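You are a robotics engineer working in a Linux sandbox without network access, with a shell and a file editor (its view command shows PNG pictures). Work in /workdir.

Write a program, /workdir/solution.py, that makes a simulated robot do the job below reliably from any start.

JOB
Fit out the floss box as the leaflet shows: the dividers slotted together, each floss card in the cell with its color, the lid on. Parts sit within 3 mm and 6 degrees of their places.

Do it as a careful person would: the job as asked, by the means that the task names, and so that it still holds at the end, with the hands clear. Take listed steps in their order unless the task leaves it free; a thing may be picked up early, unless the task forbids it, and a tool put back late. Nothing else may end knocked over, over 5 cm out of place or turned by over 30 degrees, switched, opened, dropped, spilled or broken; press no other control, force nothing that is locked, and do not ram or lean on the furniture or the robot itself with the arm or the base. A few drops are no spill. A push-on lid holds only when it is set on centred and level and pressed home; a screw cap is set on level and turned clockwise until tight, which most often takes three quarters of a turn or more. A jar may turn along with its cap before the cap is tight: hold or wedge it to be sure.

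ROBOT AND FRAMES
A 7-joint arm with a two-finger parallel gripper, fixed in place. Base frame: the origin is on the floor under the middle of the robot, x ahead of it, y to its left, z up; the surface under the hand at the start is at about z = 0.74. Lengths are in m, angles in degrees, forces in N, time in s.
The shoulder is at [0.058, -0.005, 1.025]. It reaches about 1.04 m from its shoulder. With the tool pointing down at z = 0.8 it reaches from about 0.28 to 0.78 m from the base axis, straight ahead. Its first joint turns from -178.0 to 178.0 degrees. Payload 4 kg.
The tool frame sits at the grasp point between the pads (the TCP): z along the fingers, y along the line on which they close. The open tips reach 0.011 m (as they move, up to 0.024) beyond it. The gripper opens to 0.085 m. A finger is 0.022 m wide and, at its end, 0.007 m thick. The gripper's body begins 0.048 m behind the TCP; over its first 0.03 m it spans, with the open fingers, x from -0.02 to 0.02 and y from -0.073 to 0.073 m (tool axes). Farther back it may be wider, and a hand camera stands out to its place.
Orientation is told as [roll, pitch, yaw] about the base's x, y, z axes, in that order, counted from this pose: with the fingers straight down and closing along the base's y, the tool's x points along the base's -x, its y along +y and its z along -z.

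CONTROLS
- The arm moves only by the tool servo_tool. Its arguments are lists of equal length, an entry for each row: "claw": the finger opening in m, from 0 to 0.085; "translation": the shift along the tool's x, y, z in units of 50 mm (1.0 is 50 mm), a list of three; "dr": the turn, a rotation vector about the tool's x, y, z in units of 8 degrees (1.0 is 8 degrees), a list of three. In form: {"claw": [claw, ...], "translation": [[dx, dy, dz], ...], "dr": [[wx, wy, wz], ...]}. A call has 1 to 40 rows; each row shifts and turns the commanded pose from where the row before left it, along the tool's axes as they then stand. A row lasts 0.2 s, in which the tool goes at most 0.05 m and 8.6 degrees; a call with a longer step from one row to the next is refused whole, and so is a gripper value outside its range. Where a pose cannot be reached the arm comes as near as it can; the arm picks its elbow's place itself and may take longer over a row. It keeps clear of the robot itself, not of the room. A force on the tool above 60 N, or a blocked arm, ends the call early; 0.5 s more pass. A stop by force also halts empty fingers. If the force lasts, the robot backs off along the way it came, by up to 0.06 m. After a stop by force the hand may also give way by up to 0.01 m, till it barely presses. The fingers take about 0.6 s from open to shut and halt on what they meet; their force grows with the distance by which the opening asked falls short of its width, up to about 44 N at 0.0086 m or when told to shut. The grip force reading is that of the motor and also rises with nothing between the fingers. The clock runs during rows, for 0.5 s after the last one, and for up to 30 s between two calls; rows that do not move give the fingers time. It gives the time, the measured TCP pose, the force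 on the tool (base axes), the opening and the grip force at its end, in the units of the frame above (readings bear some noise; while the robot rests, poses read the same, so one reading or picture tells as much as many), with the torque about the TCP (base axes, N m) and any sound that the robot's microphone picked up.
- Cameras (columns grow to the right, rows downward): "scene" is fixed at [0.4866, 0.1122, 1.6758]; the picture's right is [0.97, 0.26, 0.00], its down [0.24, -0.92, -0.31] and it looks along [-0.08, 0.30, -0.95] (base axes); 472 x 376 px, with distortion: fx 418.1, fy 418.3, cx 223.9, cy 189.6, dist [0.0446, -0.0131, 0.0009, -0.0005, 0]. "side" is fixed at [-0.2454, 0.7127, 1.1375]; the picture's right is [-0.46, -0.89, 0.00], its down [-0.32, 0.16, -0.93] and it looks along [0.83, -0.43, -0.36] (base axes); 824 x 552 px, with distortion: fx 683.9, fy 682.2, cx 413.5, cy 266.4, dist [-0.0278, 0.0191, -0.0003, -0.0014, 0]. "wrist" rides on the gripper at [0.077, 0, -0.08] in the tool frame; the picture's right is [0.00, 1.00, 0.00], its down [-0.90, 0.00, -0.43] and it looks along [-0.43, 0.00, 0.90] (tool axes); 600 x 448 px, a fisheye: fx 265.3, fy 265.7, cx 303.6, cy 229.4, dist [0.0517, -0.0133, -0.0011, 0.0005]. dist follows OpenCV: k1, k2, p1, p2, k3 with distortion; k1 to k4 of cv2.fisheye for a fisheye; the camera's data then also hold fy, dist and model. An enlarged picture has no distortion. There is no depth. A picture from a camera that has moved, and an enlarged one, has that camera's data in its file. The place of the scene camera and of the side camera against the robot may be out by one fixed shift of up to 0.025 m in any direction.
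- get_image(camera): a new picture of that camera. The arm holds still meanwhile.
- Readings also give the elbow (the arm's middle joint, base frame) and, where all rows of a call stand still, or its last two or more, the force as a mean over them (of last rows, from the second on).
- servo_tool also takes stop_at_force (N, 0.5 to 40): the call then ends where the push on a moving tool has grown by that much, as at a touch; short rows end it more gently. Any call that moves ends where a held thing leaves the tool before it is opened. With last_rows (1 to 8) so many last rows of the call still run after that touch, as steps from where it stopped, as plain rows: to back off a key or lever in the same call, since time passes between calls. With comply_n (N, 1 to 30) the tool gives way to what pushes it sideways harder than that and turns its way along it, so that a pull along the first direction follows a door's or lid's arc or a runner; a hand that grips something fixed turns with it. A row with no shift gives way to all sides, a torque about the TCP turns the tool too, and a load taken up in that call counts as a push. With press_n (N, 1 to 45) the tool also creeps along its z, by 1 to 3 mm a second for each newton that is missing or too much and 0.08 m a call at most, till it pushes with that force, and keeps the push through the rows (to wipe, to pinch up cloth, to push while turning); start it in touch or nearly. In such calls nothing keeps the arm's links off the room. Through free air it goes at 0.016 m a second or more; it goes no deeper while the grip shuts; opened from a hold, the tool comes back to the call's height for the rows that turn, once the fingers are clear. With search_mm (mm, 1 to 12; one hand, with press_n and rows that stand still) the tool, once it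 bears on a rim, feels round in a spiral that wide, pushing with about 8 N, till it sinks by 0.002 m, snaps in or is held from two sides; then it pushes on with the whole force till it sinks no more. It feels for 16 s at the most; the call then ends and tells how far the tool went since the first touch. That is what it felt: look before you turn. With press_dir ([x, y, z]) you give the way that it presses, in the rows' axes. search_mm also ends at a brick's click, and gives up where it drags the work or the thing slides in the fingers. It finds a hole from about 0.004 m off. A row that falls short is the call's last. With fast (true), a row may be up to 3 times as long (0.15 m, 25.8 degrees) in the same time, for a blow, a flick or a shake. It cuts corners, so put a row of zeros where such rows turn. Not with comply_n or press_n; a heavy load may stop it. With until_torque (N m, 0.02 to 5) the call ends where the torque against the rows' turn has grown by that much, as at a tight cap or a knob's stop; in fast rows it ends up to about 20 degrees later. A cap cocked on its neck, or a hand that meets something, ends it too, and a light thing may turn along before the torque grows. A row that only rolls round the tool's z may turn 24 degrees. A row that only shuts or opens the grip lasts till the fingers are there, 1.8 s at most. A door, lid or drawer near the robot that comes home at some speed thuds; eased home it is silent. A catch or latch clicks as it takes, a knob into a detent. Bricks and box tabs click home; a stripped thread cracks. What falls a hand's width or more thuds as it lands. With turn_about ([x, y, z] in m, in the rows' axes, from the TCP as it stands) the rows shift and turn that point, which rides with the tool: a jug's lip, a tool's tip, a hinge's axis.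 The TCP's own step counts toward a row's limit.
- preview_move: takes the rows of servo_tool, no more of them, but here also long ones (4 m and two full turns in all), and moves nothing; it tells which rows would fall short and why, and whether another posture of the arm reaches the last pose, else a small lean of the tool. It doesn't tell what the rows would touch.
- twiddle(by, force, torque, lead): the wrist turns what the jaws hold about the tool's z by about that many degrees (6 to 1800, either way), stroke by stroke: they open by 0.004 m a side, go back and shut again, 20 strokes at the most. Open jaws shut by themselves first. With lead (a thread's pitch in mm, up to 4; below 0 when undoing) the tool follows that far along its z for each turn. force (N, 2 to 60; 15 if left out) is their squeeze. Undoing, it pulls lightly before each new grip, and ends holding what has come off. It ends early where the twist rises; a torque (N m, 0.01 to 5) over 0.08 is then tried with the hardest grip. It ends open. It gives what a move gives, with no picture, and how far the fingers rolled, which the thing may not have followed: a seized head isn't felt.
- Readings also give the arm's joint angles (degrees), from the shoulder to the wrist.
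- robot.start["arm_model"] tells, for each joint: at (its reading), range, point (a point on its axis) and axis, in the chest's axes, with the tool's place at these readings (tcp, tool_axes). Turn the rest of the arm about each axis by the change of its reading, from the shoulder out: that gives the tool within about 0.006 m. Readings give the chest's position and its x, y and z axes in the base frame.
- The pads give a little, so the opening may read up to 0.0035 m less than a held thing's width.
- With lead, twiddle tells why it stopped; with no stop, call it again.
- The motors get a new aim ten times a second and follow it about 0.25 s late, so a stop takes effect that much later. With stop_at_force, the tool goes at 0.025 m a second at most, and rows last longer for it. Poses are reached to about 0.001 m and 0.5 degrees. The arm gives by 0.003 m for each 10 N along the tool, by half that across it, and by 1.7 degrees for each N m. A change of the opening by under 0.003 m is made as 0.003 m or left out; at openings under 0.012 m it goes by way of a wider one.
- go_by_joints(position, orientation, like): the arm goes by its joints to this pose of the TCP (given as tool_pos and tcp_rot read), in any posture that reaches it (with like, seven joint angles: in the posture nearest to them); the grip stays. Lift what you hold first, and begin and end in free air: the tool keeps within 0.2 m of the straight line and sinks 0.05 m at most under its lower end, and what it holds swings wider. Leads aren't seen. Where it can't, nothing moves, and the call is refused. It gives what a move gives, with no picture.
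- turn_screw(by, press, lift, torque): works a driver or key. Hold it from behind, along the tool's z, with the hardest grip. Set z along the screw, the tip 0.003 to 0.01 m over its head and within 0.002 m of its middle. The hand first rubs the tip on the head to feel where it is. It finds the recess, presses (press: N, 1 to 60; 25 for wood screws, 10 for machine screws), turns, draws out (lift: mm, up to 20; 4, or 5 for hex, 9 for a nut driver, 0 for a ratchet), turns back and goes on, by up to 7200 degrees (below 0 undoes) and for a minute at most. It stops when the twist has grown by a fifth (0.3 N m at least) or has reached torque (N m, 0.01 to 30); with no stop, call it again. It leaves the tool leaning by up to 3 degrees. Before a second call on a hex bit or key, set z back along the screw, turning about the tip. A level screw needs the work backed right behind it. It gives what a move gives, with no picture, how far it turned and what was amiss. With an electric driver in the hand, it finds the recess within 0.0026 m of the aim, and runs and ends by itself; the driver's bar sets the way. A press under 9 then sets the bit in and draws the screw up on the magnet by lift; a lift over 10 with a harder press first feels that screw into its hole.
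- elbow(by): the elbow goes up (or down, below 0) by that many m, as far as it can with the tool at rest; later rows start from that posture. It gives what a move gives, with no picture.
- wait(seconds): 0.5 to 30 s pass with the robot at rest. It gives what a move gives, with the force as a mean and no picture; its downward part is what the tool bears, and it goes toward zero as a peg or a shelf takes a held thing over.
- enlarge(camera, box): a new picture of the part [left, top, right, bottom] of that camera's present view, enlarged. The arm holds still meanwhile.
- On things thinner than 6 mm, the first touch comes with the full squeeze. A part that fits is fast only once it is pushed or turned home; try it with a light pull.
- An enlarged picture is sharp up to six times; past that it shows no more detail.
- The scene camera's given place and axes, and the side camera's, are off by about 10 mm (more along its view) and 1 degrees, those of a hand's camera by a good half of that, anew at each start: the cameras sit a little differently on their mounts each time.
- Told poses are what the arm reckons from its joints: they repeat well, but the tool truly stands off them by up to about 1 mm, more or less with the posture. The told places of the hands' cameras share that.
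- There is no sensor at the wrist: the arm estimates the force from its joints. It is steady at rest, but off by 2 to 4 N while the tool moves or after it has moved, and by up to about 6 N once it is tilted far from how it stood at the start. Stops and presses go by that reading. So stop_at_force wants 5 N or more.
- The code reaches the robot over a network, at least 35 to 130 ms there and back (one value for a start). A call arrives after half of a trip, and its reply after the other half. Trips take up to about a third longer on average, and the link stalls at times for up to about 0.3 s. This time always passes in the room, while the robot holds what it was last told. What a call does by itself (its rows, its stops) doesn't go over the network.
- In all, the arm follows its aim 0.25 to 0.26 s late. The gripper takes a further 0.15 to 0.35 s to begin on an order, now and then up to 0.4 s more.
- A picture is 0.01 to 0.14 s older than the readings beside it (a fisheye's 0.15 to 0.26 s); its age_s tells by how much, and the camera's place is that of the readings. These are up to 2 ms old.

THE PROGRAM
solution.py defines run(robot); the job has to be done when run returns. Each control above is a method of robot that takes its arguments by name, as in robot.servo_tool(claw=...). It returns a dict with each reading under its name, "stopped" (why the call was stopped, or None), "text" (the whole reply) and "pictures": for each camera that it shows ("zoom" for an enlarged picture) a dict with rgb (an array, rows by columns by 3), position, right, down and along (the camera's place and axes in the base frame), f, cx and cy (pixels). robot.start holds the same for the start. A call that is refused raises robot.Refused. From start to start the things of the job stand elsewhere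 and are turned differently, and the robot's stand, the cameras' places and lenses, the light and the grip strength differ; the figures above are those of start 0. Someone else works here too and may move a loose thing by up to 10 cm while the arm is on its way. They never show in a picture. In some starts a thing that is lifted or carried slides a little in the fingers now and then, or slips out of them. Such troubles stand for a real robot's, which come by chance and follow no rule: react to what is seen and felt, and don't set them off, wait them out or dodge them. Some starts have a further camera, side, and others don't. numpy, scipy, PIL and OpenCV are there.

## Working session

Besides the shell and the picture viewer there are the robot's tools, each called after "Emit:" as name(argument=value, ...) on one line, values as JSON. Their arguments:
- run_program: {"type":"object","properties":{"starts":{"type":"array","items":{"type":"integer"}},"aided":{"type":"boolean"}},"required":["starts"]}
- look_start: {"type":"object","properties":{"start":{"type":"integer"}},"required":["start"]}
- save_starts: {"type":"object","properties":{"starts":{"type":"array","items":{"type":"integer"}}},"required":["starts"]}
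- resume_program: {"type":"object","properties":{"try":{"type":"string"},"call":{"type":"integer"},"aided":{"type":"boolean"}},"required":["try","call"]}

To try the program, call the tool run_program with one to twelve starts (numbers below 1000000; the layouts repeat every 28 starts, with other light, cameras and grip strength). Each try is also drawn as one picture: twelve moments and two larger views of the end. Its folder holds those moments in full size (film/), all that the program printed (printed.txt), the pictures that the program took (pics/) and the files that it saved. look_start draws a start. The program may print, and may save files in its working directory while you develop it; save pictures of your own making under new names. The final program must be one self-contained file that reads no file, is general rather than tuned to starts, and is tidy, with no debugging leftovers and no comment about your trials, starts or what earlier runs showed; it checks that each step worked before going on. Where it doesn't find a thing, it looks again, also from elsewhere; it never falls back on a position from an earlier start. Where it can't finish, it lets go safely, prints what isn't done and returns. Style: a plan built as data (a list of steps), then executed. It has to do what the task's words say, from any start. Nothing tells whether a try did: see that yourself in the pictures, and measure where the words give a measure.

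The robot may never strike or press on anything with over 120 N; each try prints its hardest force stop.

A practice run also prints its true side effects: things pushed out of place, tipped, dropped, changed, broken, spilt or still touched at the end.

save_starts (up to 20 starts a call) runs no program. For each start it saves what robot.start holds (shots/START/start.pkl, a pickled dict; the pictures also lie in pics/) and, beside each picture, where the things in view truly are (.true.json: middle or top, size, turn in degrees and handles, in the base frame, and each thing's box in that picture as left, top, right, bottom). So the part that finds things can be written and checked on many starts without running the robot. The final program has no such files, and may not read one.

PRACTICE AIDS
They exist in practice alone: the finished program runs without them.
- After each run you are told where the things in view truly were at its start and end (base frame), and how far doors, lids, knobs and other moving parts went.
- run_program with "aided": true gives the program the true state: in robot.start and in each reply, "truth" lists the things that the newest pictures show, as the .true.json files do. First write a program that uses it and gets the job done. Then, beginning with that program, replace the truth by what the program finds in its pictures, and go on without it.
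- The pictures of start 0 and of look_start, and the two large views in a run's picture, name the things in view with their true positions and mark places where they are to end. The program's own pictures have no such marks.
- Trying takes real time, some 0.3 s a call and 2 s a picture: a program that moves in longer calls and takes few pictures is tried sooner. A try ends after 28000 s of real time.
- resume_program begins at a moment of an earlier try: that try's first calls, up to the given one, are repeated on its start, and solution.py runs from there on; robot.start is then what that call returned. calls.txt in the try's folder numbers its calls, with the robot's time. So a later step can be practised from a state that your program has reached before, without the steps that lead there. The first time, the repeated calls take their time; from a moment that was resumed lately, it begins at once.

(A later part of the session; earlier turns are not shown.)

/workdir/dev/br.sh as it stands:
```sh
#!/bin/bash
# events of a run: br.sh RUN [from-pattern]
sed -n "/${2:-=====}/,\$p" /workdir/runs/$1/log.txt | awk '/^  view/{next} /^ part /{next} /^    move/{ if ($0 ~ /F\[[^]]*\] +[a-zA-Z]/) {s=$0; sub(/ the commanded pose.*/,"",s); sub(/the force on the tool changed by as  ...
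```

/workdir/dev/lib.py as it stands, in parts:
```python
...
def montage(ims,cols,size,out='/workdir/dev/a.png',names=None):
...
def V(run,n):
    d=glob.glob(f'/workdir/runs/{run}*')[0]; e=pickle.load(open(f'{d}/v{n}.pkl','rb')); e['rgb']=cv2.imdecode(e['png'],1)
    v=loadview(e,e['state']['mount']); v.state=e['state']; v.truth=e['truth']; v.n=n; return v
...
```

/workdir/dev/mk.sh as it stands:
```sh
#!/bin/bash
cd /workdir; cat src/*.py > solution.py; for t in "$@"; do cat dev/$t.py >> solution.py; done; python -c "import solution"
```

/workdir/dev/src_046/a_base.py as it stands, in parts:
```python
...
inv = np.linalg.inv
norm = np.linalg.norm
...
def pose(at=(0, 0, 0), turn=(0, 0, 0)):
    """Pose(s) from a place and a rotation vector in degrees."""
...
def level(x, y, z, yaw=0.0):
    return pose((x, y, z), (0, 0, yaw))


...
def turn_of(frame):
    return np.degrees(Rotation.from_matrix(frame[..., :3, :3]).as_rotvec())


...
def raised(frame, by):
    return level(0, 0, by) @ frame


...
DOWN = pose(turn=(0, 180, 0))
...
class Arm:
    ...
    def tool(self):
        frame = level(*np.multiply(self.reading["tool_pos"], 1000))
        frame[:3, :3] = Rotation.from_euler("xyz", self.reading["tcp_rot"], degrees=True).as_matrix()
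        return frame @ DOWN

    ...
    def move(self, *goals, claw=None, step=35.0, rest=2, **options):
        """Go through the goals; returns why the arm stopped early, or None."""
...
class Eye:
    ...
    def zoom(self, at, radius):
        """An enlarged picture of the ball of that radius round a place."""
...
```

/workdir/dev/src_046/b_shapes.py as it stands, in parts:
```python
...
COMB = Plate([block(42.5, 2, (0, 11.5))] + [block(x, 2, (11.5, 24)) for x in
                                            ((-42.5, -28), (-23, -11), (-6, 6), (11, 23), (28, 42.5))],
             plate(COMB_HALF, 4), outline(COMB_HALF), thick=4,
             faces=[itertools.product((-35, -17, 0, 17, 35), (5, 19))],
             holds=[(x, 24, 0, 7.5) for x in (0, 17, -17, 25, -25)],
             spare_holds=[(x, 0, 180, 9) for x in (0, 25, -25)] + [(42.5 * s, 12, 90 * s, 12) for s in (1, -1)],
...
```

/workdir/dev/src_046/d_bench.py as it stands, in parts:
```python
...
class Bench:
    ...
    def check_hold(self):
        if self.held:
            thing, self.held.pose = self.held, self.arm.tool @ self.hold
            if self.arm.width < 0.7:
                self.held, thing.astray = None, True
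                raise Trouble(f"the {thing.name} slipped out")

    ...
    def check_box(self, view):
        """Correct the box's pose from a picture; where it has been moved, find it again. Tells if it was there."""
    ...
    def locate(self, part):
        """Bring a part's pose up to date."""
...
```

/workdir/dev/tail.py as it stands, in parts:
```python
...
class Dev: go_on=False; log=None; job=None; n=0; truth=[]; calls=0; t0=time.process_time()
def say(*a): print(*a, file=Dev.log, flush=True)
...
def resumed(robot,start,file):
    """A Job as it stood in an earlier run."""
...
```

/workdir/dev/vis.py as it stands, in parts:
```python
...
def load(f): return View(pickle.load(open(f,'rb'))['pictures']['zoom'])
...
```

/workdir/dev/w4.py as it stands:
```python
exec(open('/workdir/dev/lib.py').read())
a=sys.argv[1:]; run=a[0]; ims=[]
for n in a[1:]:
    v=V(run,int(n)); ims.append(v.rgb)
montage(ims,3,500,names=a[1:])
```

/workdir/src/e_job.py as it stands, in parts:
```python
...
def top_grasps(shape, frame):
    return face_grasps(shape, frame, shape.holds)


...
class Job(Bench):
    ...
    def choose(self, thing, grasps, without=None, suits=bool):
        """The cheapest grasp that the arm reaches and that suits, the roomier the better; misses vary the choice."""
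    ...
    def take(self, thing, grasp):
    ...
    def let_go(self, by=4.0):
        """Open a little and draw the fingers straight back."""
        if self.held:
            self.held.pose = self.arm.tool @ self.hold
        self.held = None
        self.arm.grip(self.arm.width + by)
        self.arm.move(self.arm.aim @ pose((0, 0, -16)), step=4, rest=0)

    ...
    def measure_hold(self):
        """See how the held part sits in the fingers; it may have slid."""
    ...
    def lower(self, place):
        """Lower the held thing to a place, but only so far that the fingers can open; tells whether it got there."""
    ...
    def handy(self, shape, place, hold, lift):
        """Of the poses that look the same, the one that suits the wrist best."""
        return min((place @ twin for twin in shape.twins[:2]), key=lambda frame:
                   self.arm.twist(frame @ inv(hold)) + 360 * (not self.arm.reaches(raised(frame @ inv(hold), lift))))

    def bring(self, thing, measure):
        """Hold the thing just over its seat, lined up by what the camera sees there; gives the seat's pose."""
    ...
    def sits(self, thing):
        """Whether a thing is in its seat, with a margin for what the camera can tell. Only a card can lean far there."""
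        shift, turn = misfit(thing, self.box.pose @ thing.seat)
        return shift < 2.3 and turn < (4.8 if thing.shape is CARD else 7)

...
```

Emit:
run_program(starts=[11,14,19,20], aided=true)

```text
start 11: the program ran to its end; ended at 1036 s after 669 calls; force stops 0; side effects: none; picture: runs/047_start11/film.png
truly, at the start (base frame, m): floss box middle [0.607, 0.409, 0.758], turned -25.0 degrees; comb strip middle [0.725, 0.109, 0.762], turned 45.0 degrees; comb strip middle [0.755, 0.08, 0.762], turned 45.0 degrees; tab divider middle [0.605, 0.229, 0.769], turned -45.0 degrees; tab divider middle [0.635, 0.2, 0.769], turned -45.0 degrees; tab divider middle [0.664, 0.17, 0.769], turned -45.0 degrees; tab divider middle [0.694, 0.14, 0.769], turned -45.0 degrees; floss card middle [0.443, 0.568, 0.77], turned -45.0 degrees; floss card middle [0.343, 0.534, 0.77], turned -45.0 degrees; floss card middle [0.508, 0.503, 0.77], turned -45.0 degrees; floss card middle [0.378, 0.633, 0.77], turned -45.0 degrees; floss card middle [0.408, 0.468, 0.77], turned -45.0 degrees; floss card middle [0.376, 0.501, 0.77], turned -45.0 degrees; floss card middle [0.476, 0.536, 0.77], turned -45.0 degrees; floss card middle [0.441, 0.436, 0.77], turned -45.0 degrees; floss card middle [0.41, 0.601, 0.77], turned -45.0 degrees
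truly, at the end (base frame, m): floss box middle [0.606, 0.408, 0.758], turned -25.0 degrees; comb strip middle [0.611, 0.417, 0.76], turned -25.0 degrees; comb strip middle [0.602, 0.399, 0.76], turned -25.0 degrees; tab divider middle [0.583, 0.419, 0.767], turned -25.0 degrees; tab divider middle [0.599, 0.411, 0.767], turned -25.0 degrees; tab divider middle [0.614, 0.404, 0.767], turned -24.0 degrees; tab divider middle [0.63, 0.397, 0.767], turned -25.0 degrees; floss card middle [0.59, 0.453, 0.769], turned -25.0 degrees; floss card middle [0.605, 0.446, 0.769], turned -24.0 degrees; floss card middle [0.621, 0.438, 0.769], turned -25.0 degrees; floss card middle [0.636, 0.431, 0.769], turned -24.0 degrees; floss card middle [0.653, 0.424, 0.769], turned -24.0 degrees; floss card middle [0.562, 0.394, 0.769], turned -25.0 degrees; floss card middle [0.578, 0.386, 0.769], turned -25.0 degrees; floss card middle [0.593, 0.379, 0.769], turned -25.0 degrees; floss card middle [0.608, 0.371, 0.769], turned 155.0 degrees
Letting go: the teal card slipped out.
The floss box is fitted out and closed.

start 14: the program ran to its end; ended at 716 s after 533 calls; force stops 0; side effects: none; picture: runs/047_start14/film.png
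truly, at the start (base frame, m): floss box middle [0.576, 0.378, 0.758], turned -45.0 degrees; comb strip middle [0.725, 0.109, 0.762], turned 45.0 degrees; comb strip middle [0.755, 0.08, 0.762], turned 45.0 degrees; tab divider middle [0.605, 0.229, 0.769], turned -45.0 degrees; tab divider middle [0.635, 0.2, 0.769], turned -45.0 degrees; tab divider middle [0.664, 0.17, 0.769], turned -45.0 degrees; tab divider middle [0.694, 0.14, 0.769], turned -45.0 degrees; floss card middle [0.443, 0.568, 0.77], turned -45.0 degrees; floss card middle [0.343, 0.534, 0.77], turned -45.0 degrees; floss card middle [0.508, 0.503, 0.77], turned -45.0 degrees; floss card middle [0.378, 0.633, 0.77], turned -45.0 degrees; floss card middle [0.408, 0.468, 0.77], turned -45.0 degrees; floss card middle [0.376, 0.501, 0.77], turned -45.0 degrees; floss card middle [0.476, 0.536, 0.77], turned -45.0 degrees; floss card middle [0.441, 0.436, 0.77], turned -45.0 degrees; floss card middle [0.41, 0.601, 0.77], turned -45.0 degrees
truly, at the end (base frame, m): floss box middle [0.574, 0.376, 0.758], turned -45.0 degrees; comb strip middle [0.582, 0.383, 0.76], turned -45.0 degrees; comb strip middle [0.567, 0.369, 0.76], turned -45.0 degrees; tab divider middle [0.557, 0.395, 0.767], turned -45.0 degrees; tab divider middle [0.569, 0.382, 0.767], turned -46.0 degrees; tab divider middle [0.58, 0.37, 0.767], turned -45.0 degrees; tab divider middle [0.592, 0.358, 0.767], turned -46.0 degrees; floss card middle [0.573, 0.423, 0.769], turned -45.0 degrees; floss card middle [0.585, 0.411, 0.769], turned -45.0 degrees; floss card middle [0.598, 0.4, 0.769], turned -45.0 degrees; floss card middle [0.61, 0.387, 0.769], turned -45.0 degrees; floss card middle [0.621, 0.375, 0.769], turned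 -45.0 degrees; floss card middle [0.527, 0.378, 0.769], turned -45.0 degrees; floss card middle [0.539, 0.366, 0.769], turned -45.0 degrees; floss card middle [0.551, 0.354, 0.769], turned -46.0 degrees; floss card middle [0.563, 0.341, 0.769], turned -45.0 degrees
The floss box is fitted out and closed.

start 19: the program ran to its end; ended at 1594 s after 563 calls; force stops 0; side effects: none; picture: runs/047_start19/film.png
truly, at the start (base frame, m): floss box middle [0.424, 0.409, 0.758], turned -50.0 degrees; comb strip middle [0.584, 0.18, 0.762], turned 45.0 degrees; comb strip middle [0.613, 0.15, 0.762], turned 45.0 degrees; tab divider middle [0.464, 0.3, 0.769], turned -45.0 degrees; tab divider middle [0.493, 0.27, 0.769], turned -45.0 degrees; tab divider middle [0.523, 0.241, 0.769], turned -45.0 degrees; tab divider middle [0.553, 0.211, 0.769], turned -45.0 degrees; floss card middle [0.302, 0.639, 0.77], turned -45.0 degrees; floss card middle [0.202, 0.604, 0.77], turned -45.0 degrees; floss card middle [0.367, 0.574, 0.77], turned -45.0 degrees; floss card middle [0.237, 0.704, 0.77], turned -45.0 degrees; floss card middle [0.267, 0.539, 0.77], turned -45.0 degrees; floss card middle [0.234, 0.572, 0.77], turned -45.0 degrees; floss card middle [0.334, 0.606, 0.77], turned -45.0 degrees; floss card middle [0.299, 0.507, 0.77], turned -45.0 degrees; floss card middle [0.269, 0.671, 0.77], turned -45.0 degrees
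truly, at the end (base frame, m): floss box middle [0.529, 0.404, 0.763], turned -144.0 degrees; comb strip middle [0.535, 0.397, 0.767], turned 36.0 degrees; comb strip middle [0.524, 0.412, 0.765], turned 36.0 degrees; tab divider middle [0.465, 0.288, 0.769], turned -43.0 degrees; tab divider middle [0.495, 0.262, 0.769], turned -44.0 degrees; tab divider middle [0.525, 0.232, 0.769], turned -44.0 degrees; tab divider middle [0.555, 0.204, 0.769], turned -44.0 degrees; floss card middle [0.302, 0.639, 0.77], turned -45.0 degrees; floss card middle [0.202, 0.604, 0.77], turned -45.0 degrees; floss card middle [0.367, 0.574, 0.77], turned -45.0 degrees; floss card middle [0.237, 0.704, 0.77], turned -45.0 degrees; floss card middle [0.267, 0.539, 0.77], turned -45.0 degrees; floss card middle [0.234, 0.572, 0.77], turned -45.0 degrees; floss card middle [0.334, 0.606, 0.77], turned -45.0 degrees; floss card middle [0.299, 0.507, 0.77], turned -45.0 degrees; floss card middle [0.269, 0.671, 0.77], turned -45.0 degrees
Stopped at 'comb strips': something is in the fingers' way. Not done: comb strips, tab dividers, first row of cards, second row of cards, lid

start 20: the program ran to its end; ended at 785 s after 537 calls; force stops 0; side effects: none; picture: runs/047_start20/film.png
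truly, at the start (base frame, m): floss box middle [0.448, 0.38, 0.758], turned 27.0 degrees; comb strip middle [0.619, 0.145, 0.762], turned 45.0 degrees; comb strip middle [0.649, 0.115, 0.762], turned 45.0 degrees; tab divider middle [0.499, 0.265, 0.769], turned -45.0 degrees; tab divider middle [0.529, 0.235, 0.769], turned -45.0 degrees; tab divider middle [0.558, 0.205, 0.769], turned -45.0 degrees; tab divider middle [0.588, 0.176, 0.769], turned -45.0 degrees; floss card middle [0.337, 0.604, 0.77], turned -45.0 degrees; floss card middle [0.237, 0.569, 0.77], turned -45.0 degrees; floss card middle [0.402, 0.538, 0.77], turned -45.0 degrees; floss card middle [0.272, 0.669, 0.77], turned -45.0 degrees; floss card middle [0.302, 0.504, 0.77], turned -45.0 degrees; floss card middle [0.27, 0.536, 0.77], turned -45.0 degrees; floss card middle [0.369, 0.571, 0.77], turned -45.0 degrees; floss card middle [0.335, 0.471, 0.77], turned -45.0 degrees; floss card middle [0.304, 0.636, 0.77], turned -45.0 degrees
truly, at the end (base frame, m): floss box middle [0.449, 0.38, 0.758], turned 27.0 degrees; comb strip middle [0.444, 0.389, 0.76], turned 27.0 degrees; comb strip middle [0.453, 0.371, 0.76], turned 27.0 degrees; tab divider middle [0.426, 0.369, 0.767], turned 28.0 degrees; tab divider middle [0.441, 0.376, 0.767], turned 27.0 degrees; tab divider middle [0.456, 0.384, 0.767], turned 27.0 degrees; tab divider middle [0.472, 0.391, 0.767], turned 27.0 degrees; floss card middle [0.404, 0.394, 0.769], turned 26.0 degrees; floss card middle [0.418, 0.402, 0.769], turned 26.0 degrees; floss card middle [0.435, 0.411, 0.769], turned 26.0 degrees; floss card middle [0.449, 0.417, 0.769], turned 26.0 degrees; floss card middle [0.465, 0.425, 0.769], turned 27.0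 degrees; floss card middle [0.434, 0.336, 0.769], turned 27.0 degrees; floss card middle [0.448, 0.343, 0.769], turned 27.0 degrees; floss card middle [0.465, 0.351, 0.769], turned 26.0 degrees; floss card middle [0.479, 0.359, 0.769], turned 27.0 degrees
The floss box is fitted out and closed.
```

```bash
cd /workdir; dev/br.sh 047_start19 | head -60 | cut -c1-170
```

```text
===== find the box and the parts call 0 cpu 0
 move c13 t31.8 [425.  408.  772.9] [-0.2  0.1  0.  -0. ] e[ 0.1 -0.3  7.9] w0.0 j[-13  84  14  48 -10] F[0.1, -0.4, -0.2] stopped in row 13: touch
 felt 749.3478354554285 749.2053652487765
 box [424.9 408.3 749.2] y-49.7 t0.0 ERR[ 0.9 -0.7  0.7] ty-50.0 tt0 mount [ 4.  -3.3 -3.8] [-0.1  0.2 -0.6]
 lid [677.5 293.3 750.1] y92.6 t0.0 0.6500396728515625
===== comb strips call 28 cpu 9
=== comb strip call 28 cpu 9
 take comb strip w4 lean 1 cost 1 claw 16 scoop False
=== comb strip call 46 cpu 10
 move c58 t109.8 [417.7 402.3 801.8] [ 0.4  0.   0.  81.9] e[-0.2  0.3  4.1] w3.9 j[-24  85  22  51  66] F[0.3, -1.0, -0.2] stopped in row 7: touch
TROUBLE the comb strip does not go in
 put_down comb strip call 58
 move c60 t116.6 [560.  356.7 805.3] [ 0.4 -0.2  0.   0.1] e[-0.5  0.7 18.8] w3.9 j[-1 66  1 60  0] F[0.3, -0.1, -3.1] stopped in row 7: touch
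 take comb strip w4 lean 1 cost 0 claw 16 scoop False
 move c68 t127.3 [559.1 356.  798.8] [ 0.7  0.6  0.  -0.2] e[-0.5 -0.5  7.6] w15.6 j[-2 66  1 60  0] F[0.0, -0.6, -1.1] stopped in row 5: touch
TROUBLE something is in the fingers' way
 move c76 t137.7 [561.8 357.3 798.1] [-0.3  0.2  0.  -1. ] e[0.7 0.8 6.9] w16.1 j[-2 65  2 60 -2] F[-0.1, -1.1, -1.3] stopped in row 6: touch
TROUBLE something is in the fingers' way
 take comb strip w4 lean 3 cost 6 claw 16 scoop False
 move c84 t148.5 [562.6 357.2 797.5] [-2.3 -1.5 -0.  -2.4] e[0.1 0.4 6.3] w15.6 j[ 0 65  3 60 -5] F[1.3, -1.1, 0.5] stopped in row 6: touch
TROUBLE something is in the fingers' way
  refit comb strip v[28, 29] q0.54 False [563.8 355.7 750.9] y-147.7 t0.0 d[-0.4 -0.2  0. ][-2.6 -0.  -1.1] ERR[-0.8 -0.3 -4.1] ty32.0 tt0
 search comb strip 0 v32 at [563.2 355.7] 0.76 0.45/0.53 0.43/0.55 0.44/0.46 0.41/0.52 [550.9 347.1 799.5] y33.8 t100.6 ERR none near
 search comb strip 0 v35 at [563.2 355.7] 0.00 0.40/0.41 0.40/0.41 0.40/0.40 0.37/0.36* [564.9 355.9 755. ] y-147.0 t1.5 ERR[ 0.5 -0.1  0. ] ty32.0 tt0
 UNWIND [-23.0, 51.7, -56.5, 94.6, 11.8, 38.7, 17.2]
 search comb strip 0 v38 at [673.2 355.7] 0.00 0.41/0.33 0.41/0.33 0.39/0.34* 0.30/0.39 [564.8 354.7 755.6] y-147.9 t0.9 ERR[ 0.7 -1.4  0.6] ty32.0 tt0
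 search comb strip 0 v41 at [618.2 451. ] 0.00 0.44/0.30* 0.40/0.12 0.38/0.12 0.38/0.12 [566.  355.  756.1] y-147.4 t0.8 ERR[ 1.9 -1.   1.1] ty32.0 tt0
 UNWIND [-8.0, 60.1, -55.9, 73.4, 17.4, 48.6, 12.2]
  refit box v[42, 43, 44] q0.33 False [424.6 405.8 749.2] y-45.7 t0.0 d[ 1.7 -2.6  0. ][0.  0.  3.6] ERR none near
 search comb strip 0 v44 at [508.2 451. ] 0.00 0.47/0.32 0.47/0.32 0.47/0.32* 0.47/0.32 [565.9 356.7 756.5] y-147.7 t0.6 ERR[1.8 0.7 1.5] ty32.0 tt0
  refit box v[45, 46, 47] q0.28 False [426.5 406.  749.2] y-46.1 t0.0 d[ 2.7 -1.1 -0. ][-0.   0.   3.2] ERR none near
 search comb strip 0 v47 at [453.2 355.7] 0.00 0.42/0.34* 0.42/0.35 0.35/0.35 0.40/0.21 [564.6 356.9 755.9] y-147.7 t0.6 ERR[0.5 1.  0.9] ty32.0 tt0
 UNWIND [-31.1, 53.9, -71.4, 109.5, 29.2, 36.6, 2.8]
 search comb strip 0 v50 at [508.2 260.5] 0.70 0.43/0.35 0.43/0.34 0.40/0.44 0.36/0.39 [538.8 316.4 793.6] y41.3 t99.3 ERR none near
 search comb strip 0 v53 at [618.2 260.5] 0.00 0.47/0.44 0.46/0.44 0.42/0.55* 0.35/0.61 [562.5 355.5 754.2] y-147.8 t1.0 ERR[-1.4 -0.7 -0.8] ty32.0 tt0
 push comb strip call 148
 UNWIND [-35.3, 54.6, -62.2, 94.9, 20.8, 39.7, 9.4]
 search comb strip 0 v56 at [545.3 378.8] 0.00 0.42/0.51 0.43/0.39 0.43/0.39 0.39/0.41 [535.2 376.3 800.3] y37.4 t103.3 ERR none near
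 search comb strip 0 v59 at [545.3 378.8] 0.00 0.41/0.35 0.41/0.35 0.40/0.34 0.38/0.37 [536.  369.8 800.7] y45.6 t106.5 ERR none near
 UNWIND [-22.2, 54.4, -62.1, 95.1, 20.9, 39.3, 9.3]
 move c172 t440.5 [591.4 425.9 906.2] [-19.8 -15.4  -0.   -6.5] e[-1.9  1.6 -1.1] w85.3 j[ -4  28  28  93 -18] F[1.1, 0.4, -1.1] it fell short 
 search comb strip 0 v62 at [655.3 378.8] 0.70 0.38/0.53 0.32/0.55 0.34/0.45 0.34/0.45 [583.9 343.9 792. ] y-150.0 t75.4 ERR[ 0.1 -2.4 28. ] ty32.0 tt0
 search comb strip 0 v65 at [600.3 474.1] 0.00 0.33/0.15 0.37/0.02 0.37/0.01 0.35/0.07 [534.7 374.7 801.9] y31.3 t108.2 ERR none near
 UNWIND [-5.6, 60.4, -56.6, 73.2, 18.5, 48.6, 11.8]
  refit box v[66, 67, 68] q0.31 False [426.  406.1 749.2] y-45.6 t0.0 d[ 2.4 -1.3  0. ][0.  0.  3.6] ERR none near
 search comb strip 0 v68 at [490.3 474.1] 0.00 0.33/0.21 0.33/0.21 0.31/0.25 0.36/0.04 [536.2 375.  797.2] y32.9 t100.0 ERR none near
  refit box v[69, 70, 71] q0.31 False [423.8 409.5 749.2] y-44.9 t0.0 d[-1.7 -0.8 -0. ][-0.  -0.   4.4] ERR none near
 search comb strip 0 v71 at [435.3 378.8] 0.00 0.45/0.09 0.41/0.17 0.42/0.13 0.39/0.19 [535.6 373.4 797.1] y31.7 t99.5 ERR none near
 UNWIND [-27.0, 52.9, -69.8, 109.0, 26.7, 36.2, 4.9]
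 search comb strip 0 v74 at [490.3 283.6] 0.00 0.47/0.46 0.41/0.51 0.42/0.43 0.43/0.40 [533.4 372.8 798.9] y50.0 t99.9 ERR none near
 search comb strip 0 v77 at [600.3 283.6] 0.00 0.43/0.47 0.41/0.37 0.41/0.37 0.41/0.37 [534.5 376.5 799.3] y47.6 t99.0 ERR none near
TROUBLE the comb strip is not to be seen
 UNWIND [-34.7, 52.9, -62.8, 95.3, 18.1, 41.1, 12.1]
 search comb strip 0 v80 at [545.3 378.8] 0.00 0.42/0.50 0.41/0.50 0.41/0.39 0.40/0.39 [531.1 373.6 803.2] y26.8 t103.6 ERR none near
 search comb strip 0 v83 at [545.3 378.8] 0.00 0.41/0.38 0.41/0.38 0.30/0.44 0.33/0.34 [536.6 369.9 801.5] y44.7 t106.5 ERR none near
 UNWIND [-22.6, 55.2, -63.3, 94.6, 22.3, 40.5, 8.0]
 search comb strip 0 v86 at [655.3 378.8] 0.69 0.34/0.53 0.33/0.56 0.34/0.51 0.35/0.46 [597.  352.4 790.4] y-149.6 t73.3 ERR none near
 search comb strip 0 v89 at [600.3 474.1] 0.00 0.37/0.18 0.37/0.18 0.35/0.07 0.36/0.00 [535.6 373.5 798.5] y38.0 t94.5 ERR none near
 UNWIND [-5.5, 60.5, -56.8, 72.8, 19.1, 49.3, 11.0]
  refit box v[90, 91, 92] q0.30 False [422.4 408.8 749.2] y-46.6 t0.0 d[-2.  -2.3  0. ][0.  0.  2.7] ERR none near
```

View /workdir/runs/047_start19/film.png

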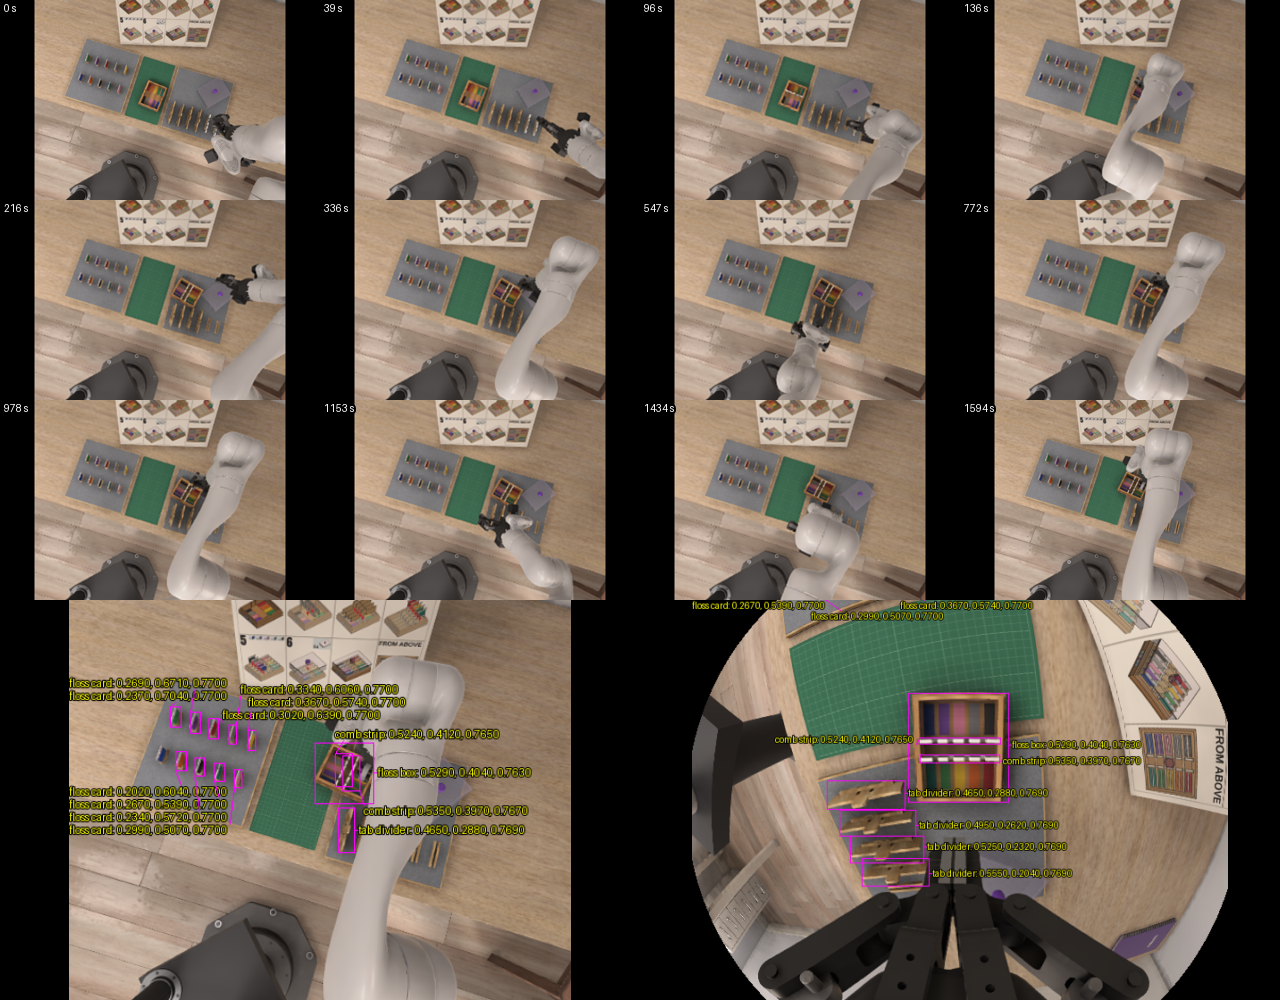

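```bash
cd /workdir; sed -n '/=== comb strip call 28/,/c62 /p' runs/047_start19/log.txt | cut -c1-190; grep -h -B8 "does not go in" runs/04[0-7]*/log.txt | grep -E "TROUBLE|touch" | cut -c1-170 | head -40
```

```text
=== comb strip call 28 cpu 9
    move c29 t66.8 [554.5 214.5 857.7] [-17.  -16.8  -0.   19.5] e[0.1 0.2 0.1] w85.3 j[15 92 19 46 -4] F[1.7, -0.9, -1.4]  
  view 13 call 30
    move c31 t68.9 [573.6 173.9 835.4] [ 0.3 -0.1  0.  26.6] e[-0.2  0.2 -0.2] w85.3 j[-3 83  2 53 26] F[2.1, -0.7, -0.8]  
  view 14 call 32
  refit comb strip v[13, 14] q0.90 True [584.6 179.5 751.3] y-134.2 t0.5 d[ 0.4 -1.1  0.1][ 0.5 -0.   0. ] ERR[ 0.5 -0.4  1.3] ty45.0 tt0
 take comb strip w4 lean 1 cost 1 claw 16 scoop False
    move c33 t71.2 [583.7 180.4 813. ] [-0.2 -0.4 -0.  26.3] e[-0.5  0.5 -0.7] w16.1 j[-2 81  2 52 25] F[-0.8, -1.9, -1.3]  
    move c34 t73.0 [584.5 179.8 791.4] [-0.3 -0.3 -0.  26.5] e[ 0.1  0.1 -0.3] w16.1 j[-2 82  3 49 25] F[1.1, -0.9, -0.3]  
    move c35 t74.2 [584.8 179.9 792.9] [-0.2 -0.4 -0.  26.4] e w3.9 j[-2 82  3 50 25] F[-0.2, -1.5, 1.5]  
    move c36 t79.0 [432.8 414.5 820.1] [ 0.1 -0.2  0.  81.9] e[ 0.2 -0.3  1. ] w3.9 j[-22  80  20  56  68] F[1.2, -1.0, -0.9]  
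  view 15 call 37
  refit box v[15] q0.88 True [424.9 408.7 749.2] y-49.7 t0.0 d[-0.3  0.2 -0. ][-0. -0.  0.] ERR[ 0.9 -0.3  0.7] ty-50.0 tt0
  view 16 call 38
  refit comb strip v[16] q0.79 True [433.  414.3 778.7] y-49.7 t0.3 d[ 0.3 -0.1 -1. ][-0.2 -0.3  0. ] ERR[0.  0.4 1.7] ty130.0 tt1
    move c39 t80.4 [432.8 414.5 820.3] [ 0.1 -0.2  0.  81.9] e[ 0.4 -0.7  0.2] w3.9 j[-22  80  20  56  68] F[1.2, -1.0, -0.9]  
    move c40 t82.6 [432.6 415.4 794.4] [ 0.4 -0.   0.  81.9] e[0.2 0.2 0. ] w3.9 j[-22  81  21  52  67] F[0.1, 0.4, -1.1]  
    move c41 t84.2 [432.7 415.4 791.8] [ 0.4 -0.   0.  81.9] e[0.3 0.2 0.4] w3.9 j[-22  81  21  52  67] F[-0.3, -0.3, -1.5]  
    move c42 t85.4 [432.7 415.4 791.9] [ 0.4 -0.   0.  81.9] e w8.1 j[-22  81  21  52  67] F[-0.3, -0.2, -1.5]  
    move c43 t86.8 [432.6 415.3 807.8] [ 0.6 -0.   0.  81.9] e[0.  0.1 0.2] w8.1 j[-22  80  21  54  67] F[-1.3, -1.3, -1.8]  
    move c44 t87.8 [432.5 414.9 812.2] [ 0.4 -0.   0.  81.9] e[-0.1 -0.3 -0.1] w8.1 j[-22  80  20  54  67] F[0.6, -1.2, -2.6]  
    move c45 t89.5 [436.5 402.2 833.2] [ 0.2  0.1  0.  83.2] e[-0.2 -0.7 -0.3] w85.3 j[-23  80  20  57  69] F[0.2, -0.2, -2.6]  
  view 17 call 46
  refit box v[17] q0.87 True [425.4 408.3 749.2] y-49.3 t0.0 d[0.7 0.1 0. ][-0.  -0.   0.4] ERR[ 0.4 -0.7  0.7] ty-50.0 tt0
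  read comb strip v17 True q0.95 [-0.3 -0.  -0.1] [-0.5 -0.2 -0. ] ERR[-0.1  0.   1.1] ty130.0 tt0
 settled comb strip False [0.3 0.5]
=== comb strip call 46 cpu 10
    move c47 t93.9 [584.2 185.8 856.8] [-16.9 -16.7  -0.   23.4] e[-0.1  0.9 -0.9] w85.3 j[13 90 20 46 -1] F[0.9, -1.1, -2.3]  
  view 18 call 48
    move c49 t96.0 [603.8 144.2 835.5] [ 0.4 -0.1  0.  30.3] e[ 0.3 -0.1 -0.2] w85.3 j[-4 78  3 56 29] F[-1.1, -1.8, -0.6]  
  view 19 call 50
  refit comb strip v[18, 19] q0.91 True [614.4 149.9 751.3] y-134.2 t0.4 d[ 0.5 -1.  -0.1][ 0.4 -0.1  0.2] ERR[1.3 0.  1.3] ty45.0 tt0
 take comb strip w4 lean 0 cost 1 claw 16 scoop False
    move c51 t98.4 [614.  150.3 813.3] [-0.4 -0.1 -0.  30.1] e[-0.1  0.  -0.4] w16.4 j[-4 76  4 55 28] F[0.2, 0.0, -2.4]  
    move c52 t100.2 [613.5 150.3 791.6] [-0.4 -0.1 -0.  30.1] e[-0.7  0.1 -0.1] w16.4 j[-4 77  4 52 28] F[-0.9, -1.8, -1.2]  
    move c53 t101.4 [613.5 150.3 791.8] [-0.4 -0.2 -0.  30.1] e w3.9 j[-4 77  4 52 28] F[-0.9, -1.7, -1.1]  
    move c54 t106.3 [417.3 402.  819.9] [ 0.2  0.1  0.  81.9] e[-0.6  0.3  0.2] w3.9 j[-24  84  22  53  66] F[0.6, -0.8, -1.4]  
  view 20 call 55
  refit box v[20] q0.89 True [425.5 408.8 749.2] y-49.3 t0.0 d[-0.3  0.4 -0. ][-0. -0.  0.] ERR[ 0.5 -0.2  0.7] ty-50.0 tt0
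  view 21 call 56
  refit comb strip v[21] q0.69 True [417.5 402.2 779.2] y-49.4 t0.2 d[ 0.1  0.2 -0.4][ 0.1 -0.3 -0. ] ERR[0.4 0.2 1.2] ty130.0 tt1
    move c57 t107.7 [417.4 402.1 820.1] [ 0.3 -0.   0.  81.9] e[-0.5  0.1  0.1] w3.9 j[-24  84  22  53  66] F[0.6, -0.7, -1.4]  
    move c58 t109.8 [417.7 402.3 801.8] [ 0.4  0.   0.  81.9] e[-0.2  0.3  4.1] w3.9 j[-24  85  22  51  66] F[0.3, -1.0, -0.2] stopped in row 7: the force on the tool changed by as much as w
TROUBLE the comb strip does not go in
 put_down comb strip call 58
    move c59 t114.5 [560.4 357.1 810.3] [ 0.3 -0.   0.   0.2] e[-0.1  1.1  0.8] w3.9 j[-1 65  1 61  0] F[0.2, -0.5, -1.6]  
    move c60 t116.6 [560.  356.7 805.3] [ 0.4 -0.2  0.   0.1] e[-0.5  0.7 18.8] w3.9 j[-1 66  1 60  0] F[0.3, -0.1, -3.1] stopped in row 7: the force on the tool changed by as much as was as
    move c61 t117.7 [560.4 356.7 805.7] [ 0.4 -0.2  0.   0.1] e w14.0 j[-1 66  1 60  0] F[0.7, -0.2, -2.8]  
    move c62 t119.1 [560.4 356.8 822.2] [ 0.4 -0.2  0.   0.1] e[0.5 0.2 0.9] w14.0 j[-1 65  1 62  0] F[0.6, -1.1, -4.3]  
TROUBLE the comb strip does not go in
TROUBLE the comb strip does not go in
TROUBLE the comb strip does not go in
TROUBLE the comb strip does not go in
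TROUBLE the comb strip does not go in
TROUBLE the comb strip does not go in
TROUBLE the comb strip does not go in
```

```bash
cd /workdir; for f in runs/0[34]*/log.txt; do grep -B4 "does not go in" $f | grep -E "stopped|go in" | sed 's/the force on.*//' | awk -v f=$(echo $f | cut -d/ -f2) '/stopped/{s=$0} /go in/{print f, $3, substr(s,10,120); s=""}'; done | cut -c1-170 | head -50; echo; echo inserted strips: $(cat runs/0[34]*/log.txt | grep -cE "^=== (comb|tab)"); python dev/w4.py 047_start19 20 21 22
```

```text
038_start1 comb c96 t219.1 [582.6 285.9 802.4] [  13.2  -15.3    0.  -166.6] e[ 0.3 -0.8  7.5] w4.0 j[ -11   21 -154] F[-0.9, -2.3, -0.2
044_start12 comb c43 t86.5 [418.2 449.9 801.3] [  0.    0.2   0.  -83.7] e[-0.9  0.4  9.4] w4.0 j[-28  58 -64] F[0.7, -1.3, -1.9] stopped
044_start12 comb c63 t119.4 [418.5 450.6 797.4] [  0.    0.    0.  -83.7] e[0.2 0.3 4.9] w4.0 j[-26  57 -65] F[0.3, -1.9, 0.3] stopped in
044_start12 comb c83 t151.9 [419.6 449.5 799.4] [  0.4   0.7   0.  -83.5] e[ 0.4  0.2 11. ] w4.0 j[-25  57 -65] F[0.1, -0.5, -1.1] stoppe
044_start12 comb c103 t185.3 [418.7 450.3 797.5] [ -0.3   0.2   0.  -83.7] e[0.1 0.1 4.9] w4.0 j[-22  57 -67] F[1.2, -2.3, -1.0] stopped 
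044_start12 comb c124 t219.5 [418.7 450.  792.9] [ -0.6  -0.1  -0.  -83.7] e[-0.5  0.1  3.6] w4.0 j[-21  56 -69] F[-0.9, -0.1, 0.8] stopp
044_start12 comb c145 t253.3 [419.7 450.4 797.5] [ -0.5  -0.6  -0.  -84. ] e[ 0.2  0.4 11.7] w4.0 j[-19  56 -70] F[-1.9, -1.0, -1.5] stop
047_start19 comb c58 t109.8 [417.7 402.3 801.8] [ 0.4  0.   0.  81.9] e[-0.2  0.3  4.1] w3.9 j[-24  85  22  51  66] F[0.3, -1.0, -0.2] st

inserted strips: 41
```

View /workdir/dev/a.png

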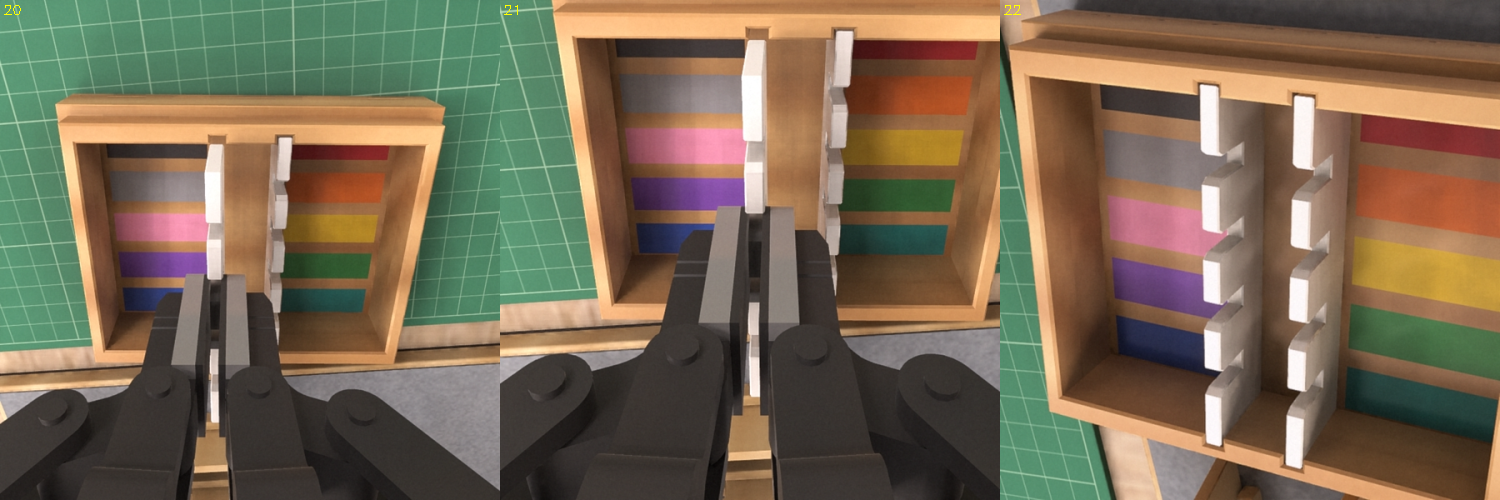

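```bash
cd /workdir; sed -n 55,60p runs/047_start19/calls.txt | cut -c1-150; cat > dev/x9.py <<'E'
def run(robot):
    j=resumed(robot,19,'047_start19/v21.pkl'); a=j.arm
    def show(k):
        v=j.eye.zoom(j.box.middle,70)
        print(k,a.tool[:3,3],a.reading['wrist_force'],a.reading['moment'],[(t['name'][:5],t['centre'],t['yaw'],t['tilt']) for t in Dev.truth if t['name'][:5] in('comb ','floss') and norm(np.multiply(t['centre'],1000)-j.box.middle)<60])
    show(0)
    a.move(raised(a.aim,8),step=4,rest=1); show(1)
    a.move(raised(a.aim,15),step=4,rest=1); show(2)
E
dev/mk.sh tail x9
```

```text
55 106.3 s enlarge
56 106.6 s enlarge
57 107.7 s servo_tool
58 109.8 s servo_tool
59 114.5 s servo_tool
60 116.6 s servo_tool
```

Emit:
resume_program(try="047_start19", call=58, aided=true)

```text
start 19: the program ran to its end; ended at 113 s after 5 calls; force stops 0; side effects: floss comb1 is still touched; picture: runs/048_start19/film.png
truly, at the start (base frame, m): floss box middle [0.424, 0.409, 0.758], turned -50.0 degrees; comb strip middle [0.584, 0.18, 0.762], turned 45.0 degrees; comb strip middle [0.613, 0.15, 0.762], turned 45.0 degrees; tab divider middle [0.464, 0.3, 0.769], turned -45.0 degrees; tab divider middle [0.493, 0.27, 0.769], turned -45.0 degrees; tab divider middle [0.523, 0.241, 0.769], turned -45.0 degrees; tab divider middle [0.553, 0.211, 0.769], turned -45.0 degrees; floss card middle [0.302, 0.639, 0.77], turned -45.0 degrees; floss card middle [0.202, 0.604, 0.77], turned -45.0 degrees; floss card middle [0.367, 0.574, 0.77], turned -45.0 degrees; floss card middle [0.237, 0.704, 0.77], turned -45.0 degrees; floss card middle [0.267, 0.539, 0.77], turned -45.0 degrees; floss card middle [0.234, 0.572, 0.77], turned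 -45.0 degrees; floss card middle [0.334, 0.606, 0.77], turned -45.0 degrees; floss card middle [0.299, 0.507, 0.77], turned -45.0 degrees; floss card middle [0.269, 0.671, 0.77], turned -45.0 degrees
truly, at the end (base frame, m): floss box middle [0.425, 0.408, 0.781], turned -50.0 degrees; comb strip middle [0.433, 0.415, 0.783], turned 130.0 degrees; comb strip middle [0.417, 0.402, 0.796], turned 130.0 degrees; tab divider middle [0.463, 0.3, 0.769], turned -45.0 degrees; tab divider middle [0.493, 0.27, 0.769], turned -45.0 degrees; tab divider middle [0.523, 0.241, 0.769], turned -45.0 degrees; tab divider middle [0.553, 0.211, 0.769], turned -45.0 degrees; floss card middle [0.302, 0.639, 0.77], turned -45.0 degrees; floss card middle [0.202, 0.604, 0.77], turned -45.0 degrees; floss card middle [0.367, 0.574, 0.77], turned -45.0 degrees; floss card middle [0.237, 0.704, 0.77], turned -45.0 degrees; floss card middle [0.267, 0.539, 0.77], turned -45.0 degrees; floss card middle [0.234, 0.572, 0.77], turned -45.0 degrees; floss card middle [0.334, 0.606, 0.77], turned -45.0 degrees; floss card middle [0.299, 0.507, 0.77], turned -45.0 degrees; floss card middle [0.269, 0.671, 0.77], turned -45.0 degrees
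0 [417.6 402.4 801.9] [0.3, -1.0, -0.2] [0.18, 0.28, 0.07] [('floss', [0.425, 0.408, 0.758], -50.0, 0), ('comb ', [0.433, 0.415, 0.761], 130.0, 0), ('comb ', [0.418, 0.402, 0.773], 130.0, 7)]
1 [417.3 402.3 810. ] [-0.8, -1.8, -3.1] [0.04, -0.08, 0.02] [('floss', [0.425, 0.408, 0.765], -50.0, 2), ('comb ', [0.433, 0.414, 0.768], 130.0, 2), ('comb ', [0.418, 0.402, 0.781], 130.0, 7)]
2 [417.3 402.6 825.2] [0.1, -0.7, -3.0] [-0.04, 0.08, 0.01] [('floss', [0.425, 0.408, 0.781], -50.0, 2), ('comb ', [0.433, 0.415, 0.783], 130.0, 2), ('comb ', [0.417, 0.402, 0.796], 130.0, 7)]
```

```bash
cd /workdir; python - <<'E'
exec(open('/workdir/dev/lib.py').read())
v0=V('047_start19',21); v=V('048_start19',1)
montage([v0.rgb,v.rgb],2,760,names=['before','jammed'])
print(v0.rgb.shape)
E
```

```text
(600, 600, 3)
```

View /workdir/dev/a.png

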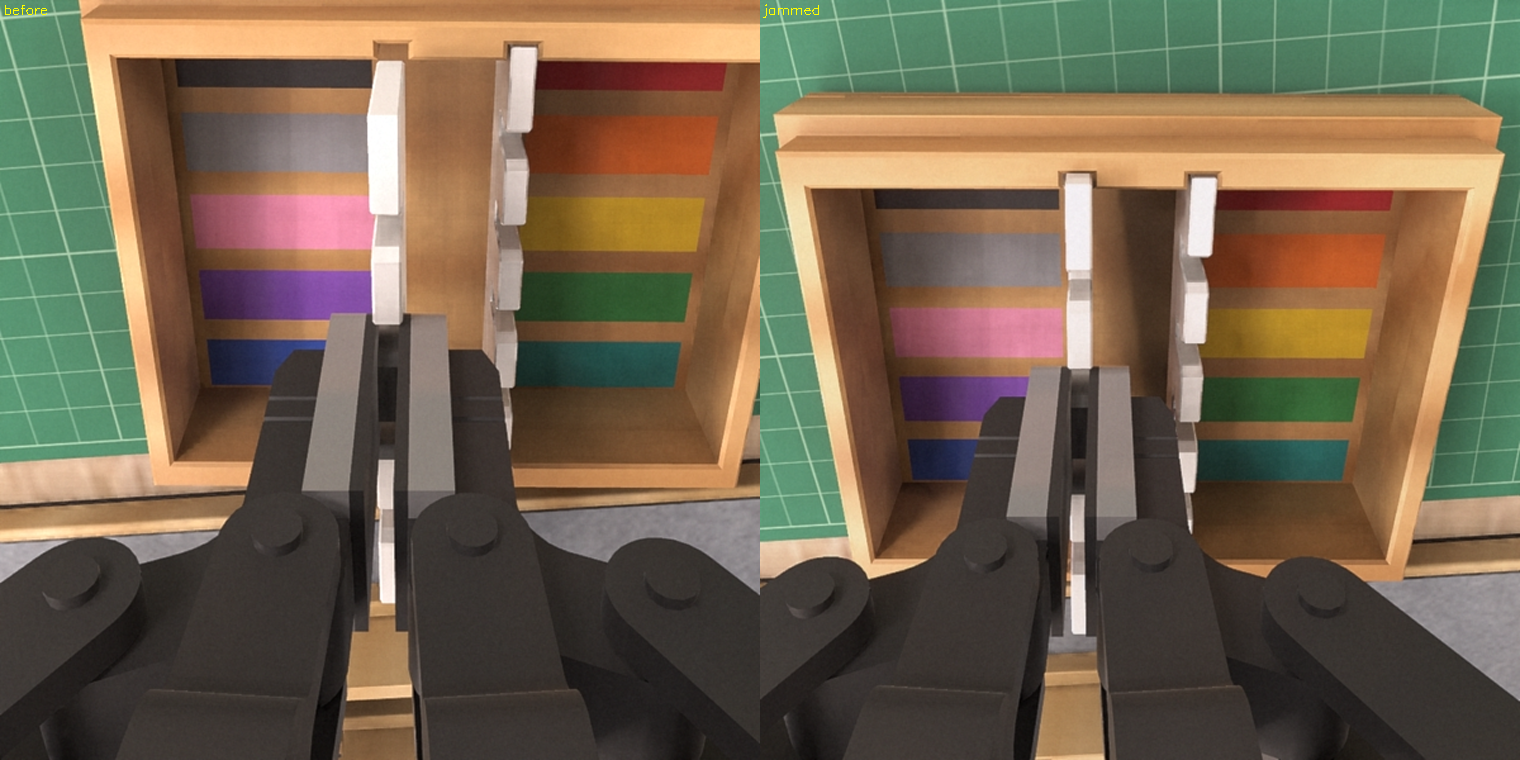

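```bash
cd /workdir; cat > dev/x9.py <<'E'
def run(robot):
    j=resumed(robot,19,'047_start19/v21.pkl'); a=j.arm
    st=pickle.load(open('/workdir/runs/047_start19/v21.pkl','rb'))['state']
    c=j.parts[st['held']]; j.held=c; j.hold=st['hold']; a.claw=0
    def tt():
        t=min((x for x in Dev.truth if x['name']=='comb strip'),key=lambda x:norm(np.multiply(x['centre'],1000)-c.middle)); return t['tilt']
    def enter(seat,mode):
        before=j.hold; H=inv(j.hold)
        if mode: 
            j.move(raised(seat,26)@H,step=4,rest=0)
            stop=a.move(*[raised(seat,25.5-k/4)@level(mode*np.cos(k),mode*np.sin(k),0)@H for k in range(21)],raised(seat,20)@H,step=5,stop_at_force=7,rest=1)
        else: stop=a.move(raised(seat,20)@H,step=4,stop_at_force=7,rest=1)
        j.check_hold(); j.measure_hold(); d=inv(before)@j.hold
        return f"{'STOP' if stop else ''} pitch {turn_of(d)[1]:+.1f} d{(inv(before@pose(COMB.middle))@j.hold@pose(COMB.middle))[:3,3]} true {tt()} q{Dev.last[1]:.2f}",abs(turn_of(d)[1])>1.5
    offs=[(0,0),(.8,0),(-.8,0),(0,.8),(0,-.8),(1.4,0),(-1.4,0),(0,1.4),(0,-1.4)]
    try:
        for off in offs:
          for mode in (0,.8):
            seat=j.bring(c,j.measure_hold); t0=tt()
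            txt,bad=enter(seat@level(*off,0),mode); say('res',off,mode,f'was {t0}',txt)
            for k in range(3):
                if not bad: break
                seat=j.bring(c,j.measure_hold); txt,bad=enter(seat,.8); say('res    retry',txt)
            else: return
            if tt()>1 or norm(turn_of(j.hold@DOWN)[:2])>2:
                j.check_box(j.eye.zoom(j.box.middle,85)); seat=j.handy(COMB,j.box.pose@c.seat,j.hold,0)
                ok=j.lower(seat); j.let_go(); c.pose=seat; j.locate(c); say('res    seated',ok,j.sits(c))
                j.take(c,j.choose(c,top_grasps(COMB,c.pose)))
    except Exception: say(traceback.format_exc())
E
dev/mk.sh tail x9
```

```text
(no output)
```

Emit:
resume_program(try="047_start19", call=57, aided=true)

```text
start 19: the program ran to its end; ended at 247 s after 127 calls; force stops 0; side effects: floss comb1 is still touched; picture: runs/049_start19/film.png
truly, at the start (base frame, m): floss box middle [0.424, 0.409, 0.758], turned -50.0 degrees; comb strip middle [0.584, 0.18, 0.762], turned 45.0 degrees; comb strip middle [0.613, 0.15, 0.762], turned 45.0 degrees; tab divider middle [0.464, 0.3, 0.769], turned -45.0 degrees; tab divider middle [0.493, 0.27, 0.769], turned -45.0 degrees; tab divider middle [0.523, 0.241, 0.769], turned -45.0 degrees; tab divider middle [0.553, 0.211, 0.769], turned -45.0 degrees; floss card middle [0.302, 0.639, 0.77], turned -45.0 degrees; floss card middle [0.202, 0.604, 0.77], turned -45.0 degrees; floss card middle [0.367, 0.574, 0.77], turned -45.0 degrees; floss card middle [0.237, 0.704, 0.77], turned -45.0 degrees; floss card middle [0.267, 0.539, 0.77], turned -45.0 degrees; floss card middle [0.234, 0.572, 0.77], turned -45.0 degrees; floss card middle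 [0.334, 0.606, 0.77], turned -45.0 degrees; floss card middle [0.299, 0.507, 0.77], turned -45.0 degrees; floss card middle [0.269, 0.671, 0.77], turned -45.0 degrees
truly, at the end (base frame, m): floss box middle [0.424, 0.398, 0.758], turned -45.0 degrees; comb strip middle [0.431, 0.405, 0.76], turned 135.0 degrees; comb strip middle [0.417, 0.39, 0.783], turned 135.0 degrees; tab divider middle [0.463, 0.3, 0.769], turned -45.0 degrees; tab divider middle [0.493, 0.27, 0.769], turned -45.0 degrees; tab divider middle [0.523, 0.241, 0.769], turned -45.0 degrees; tab divider middle [0.553, 0.211, 0.769], turned -45.0 degrees; floss card middle [0.302, 0.639, 0.77], turned -45.0 degrees; floss card middle [0.202, 0.604, 0.77], turned -45.0 degrees; floss card middle [0.367, 0.574, 0.77], turned -45.0 degrees; floss card middle [0.237, 0.704, 0.77], turned -45.0 degrees; floss card middle [0.267, 0.539, 0.77], turned -45.0 degrees; floss card middle [0.234, 0.572, 0.77], turned -45.0 degrees; floss card middle [0.334, 0.606, 0.77], turned -45.0 degrees; floss card middle [0.299, 0.507, 0.77], turned -45.0 degrees; floss card middle [0.269, 0.671, 0.77], turned -45.0 degrees
```

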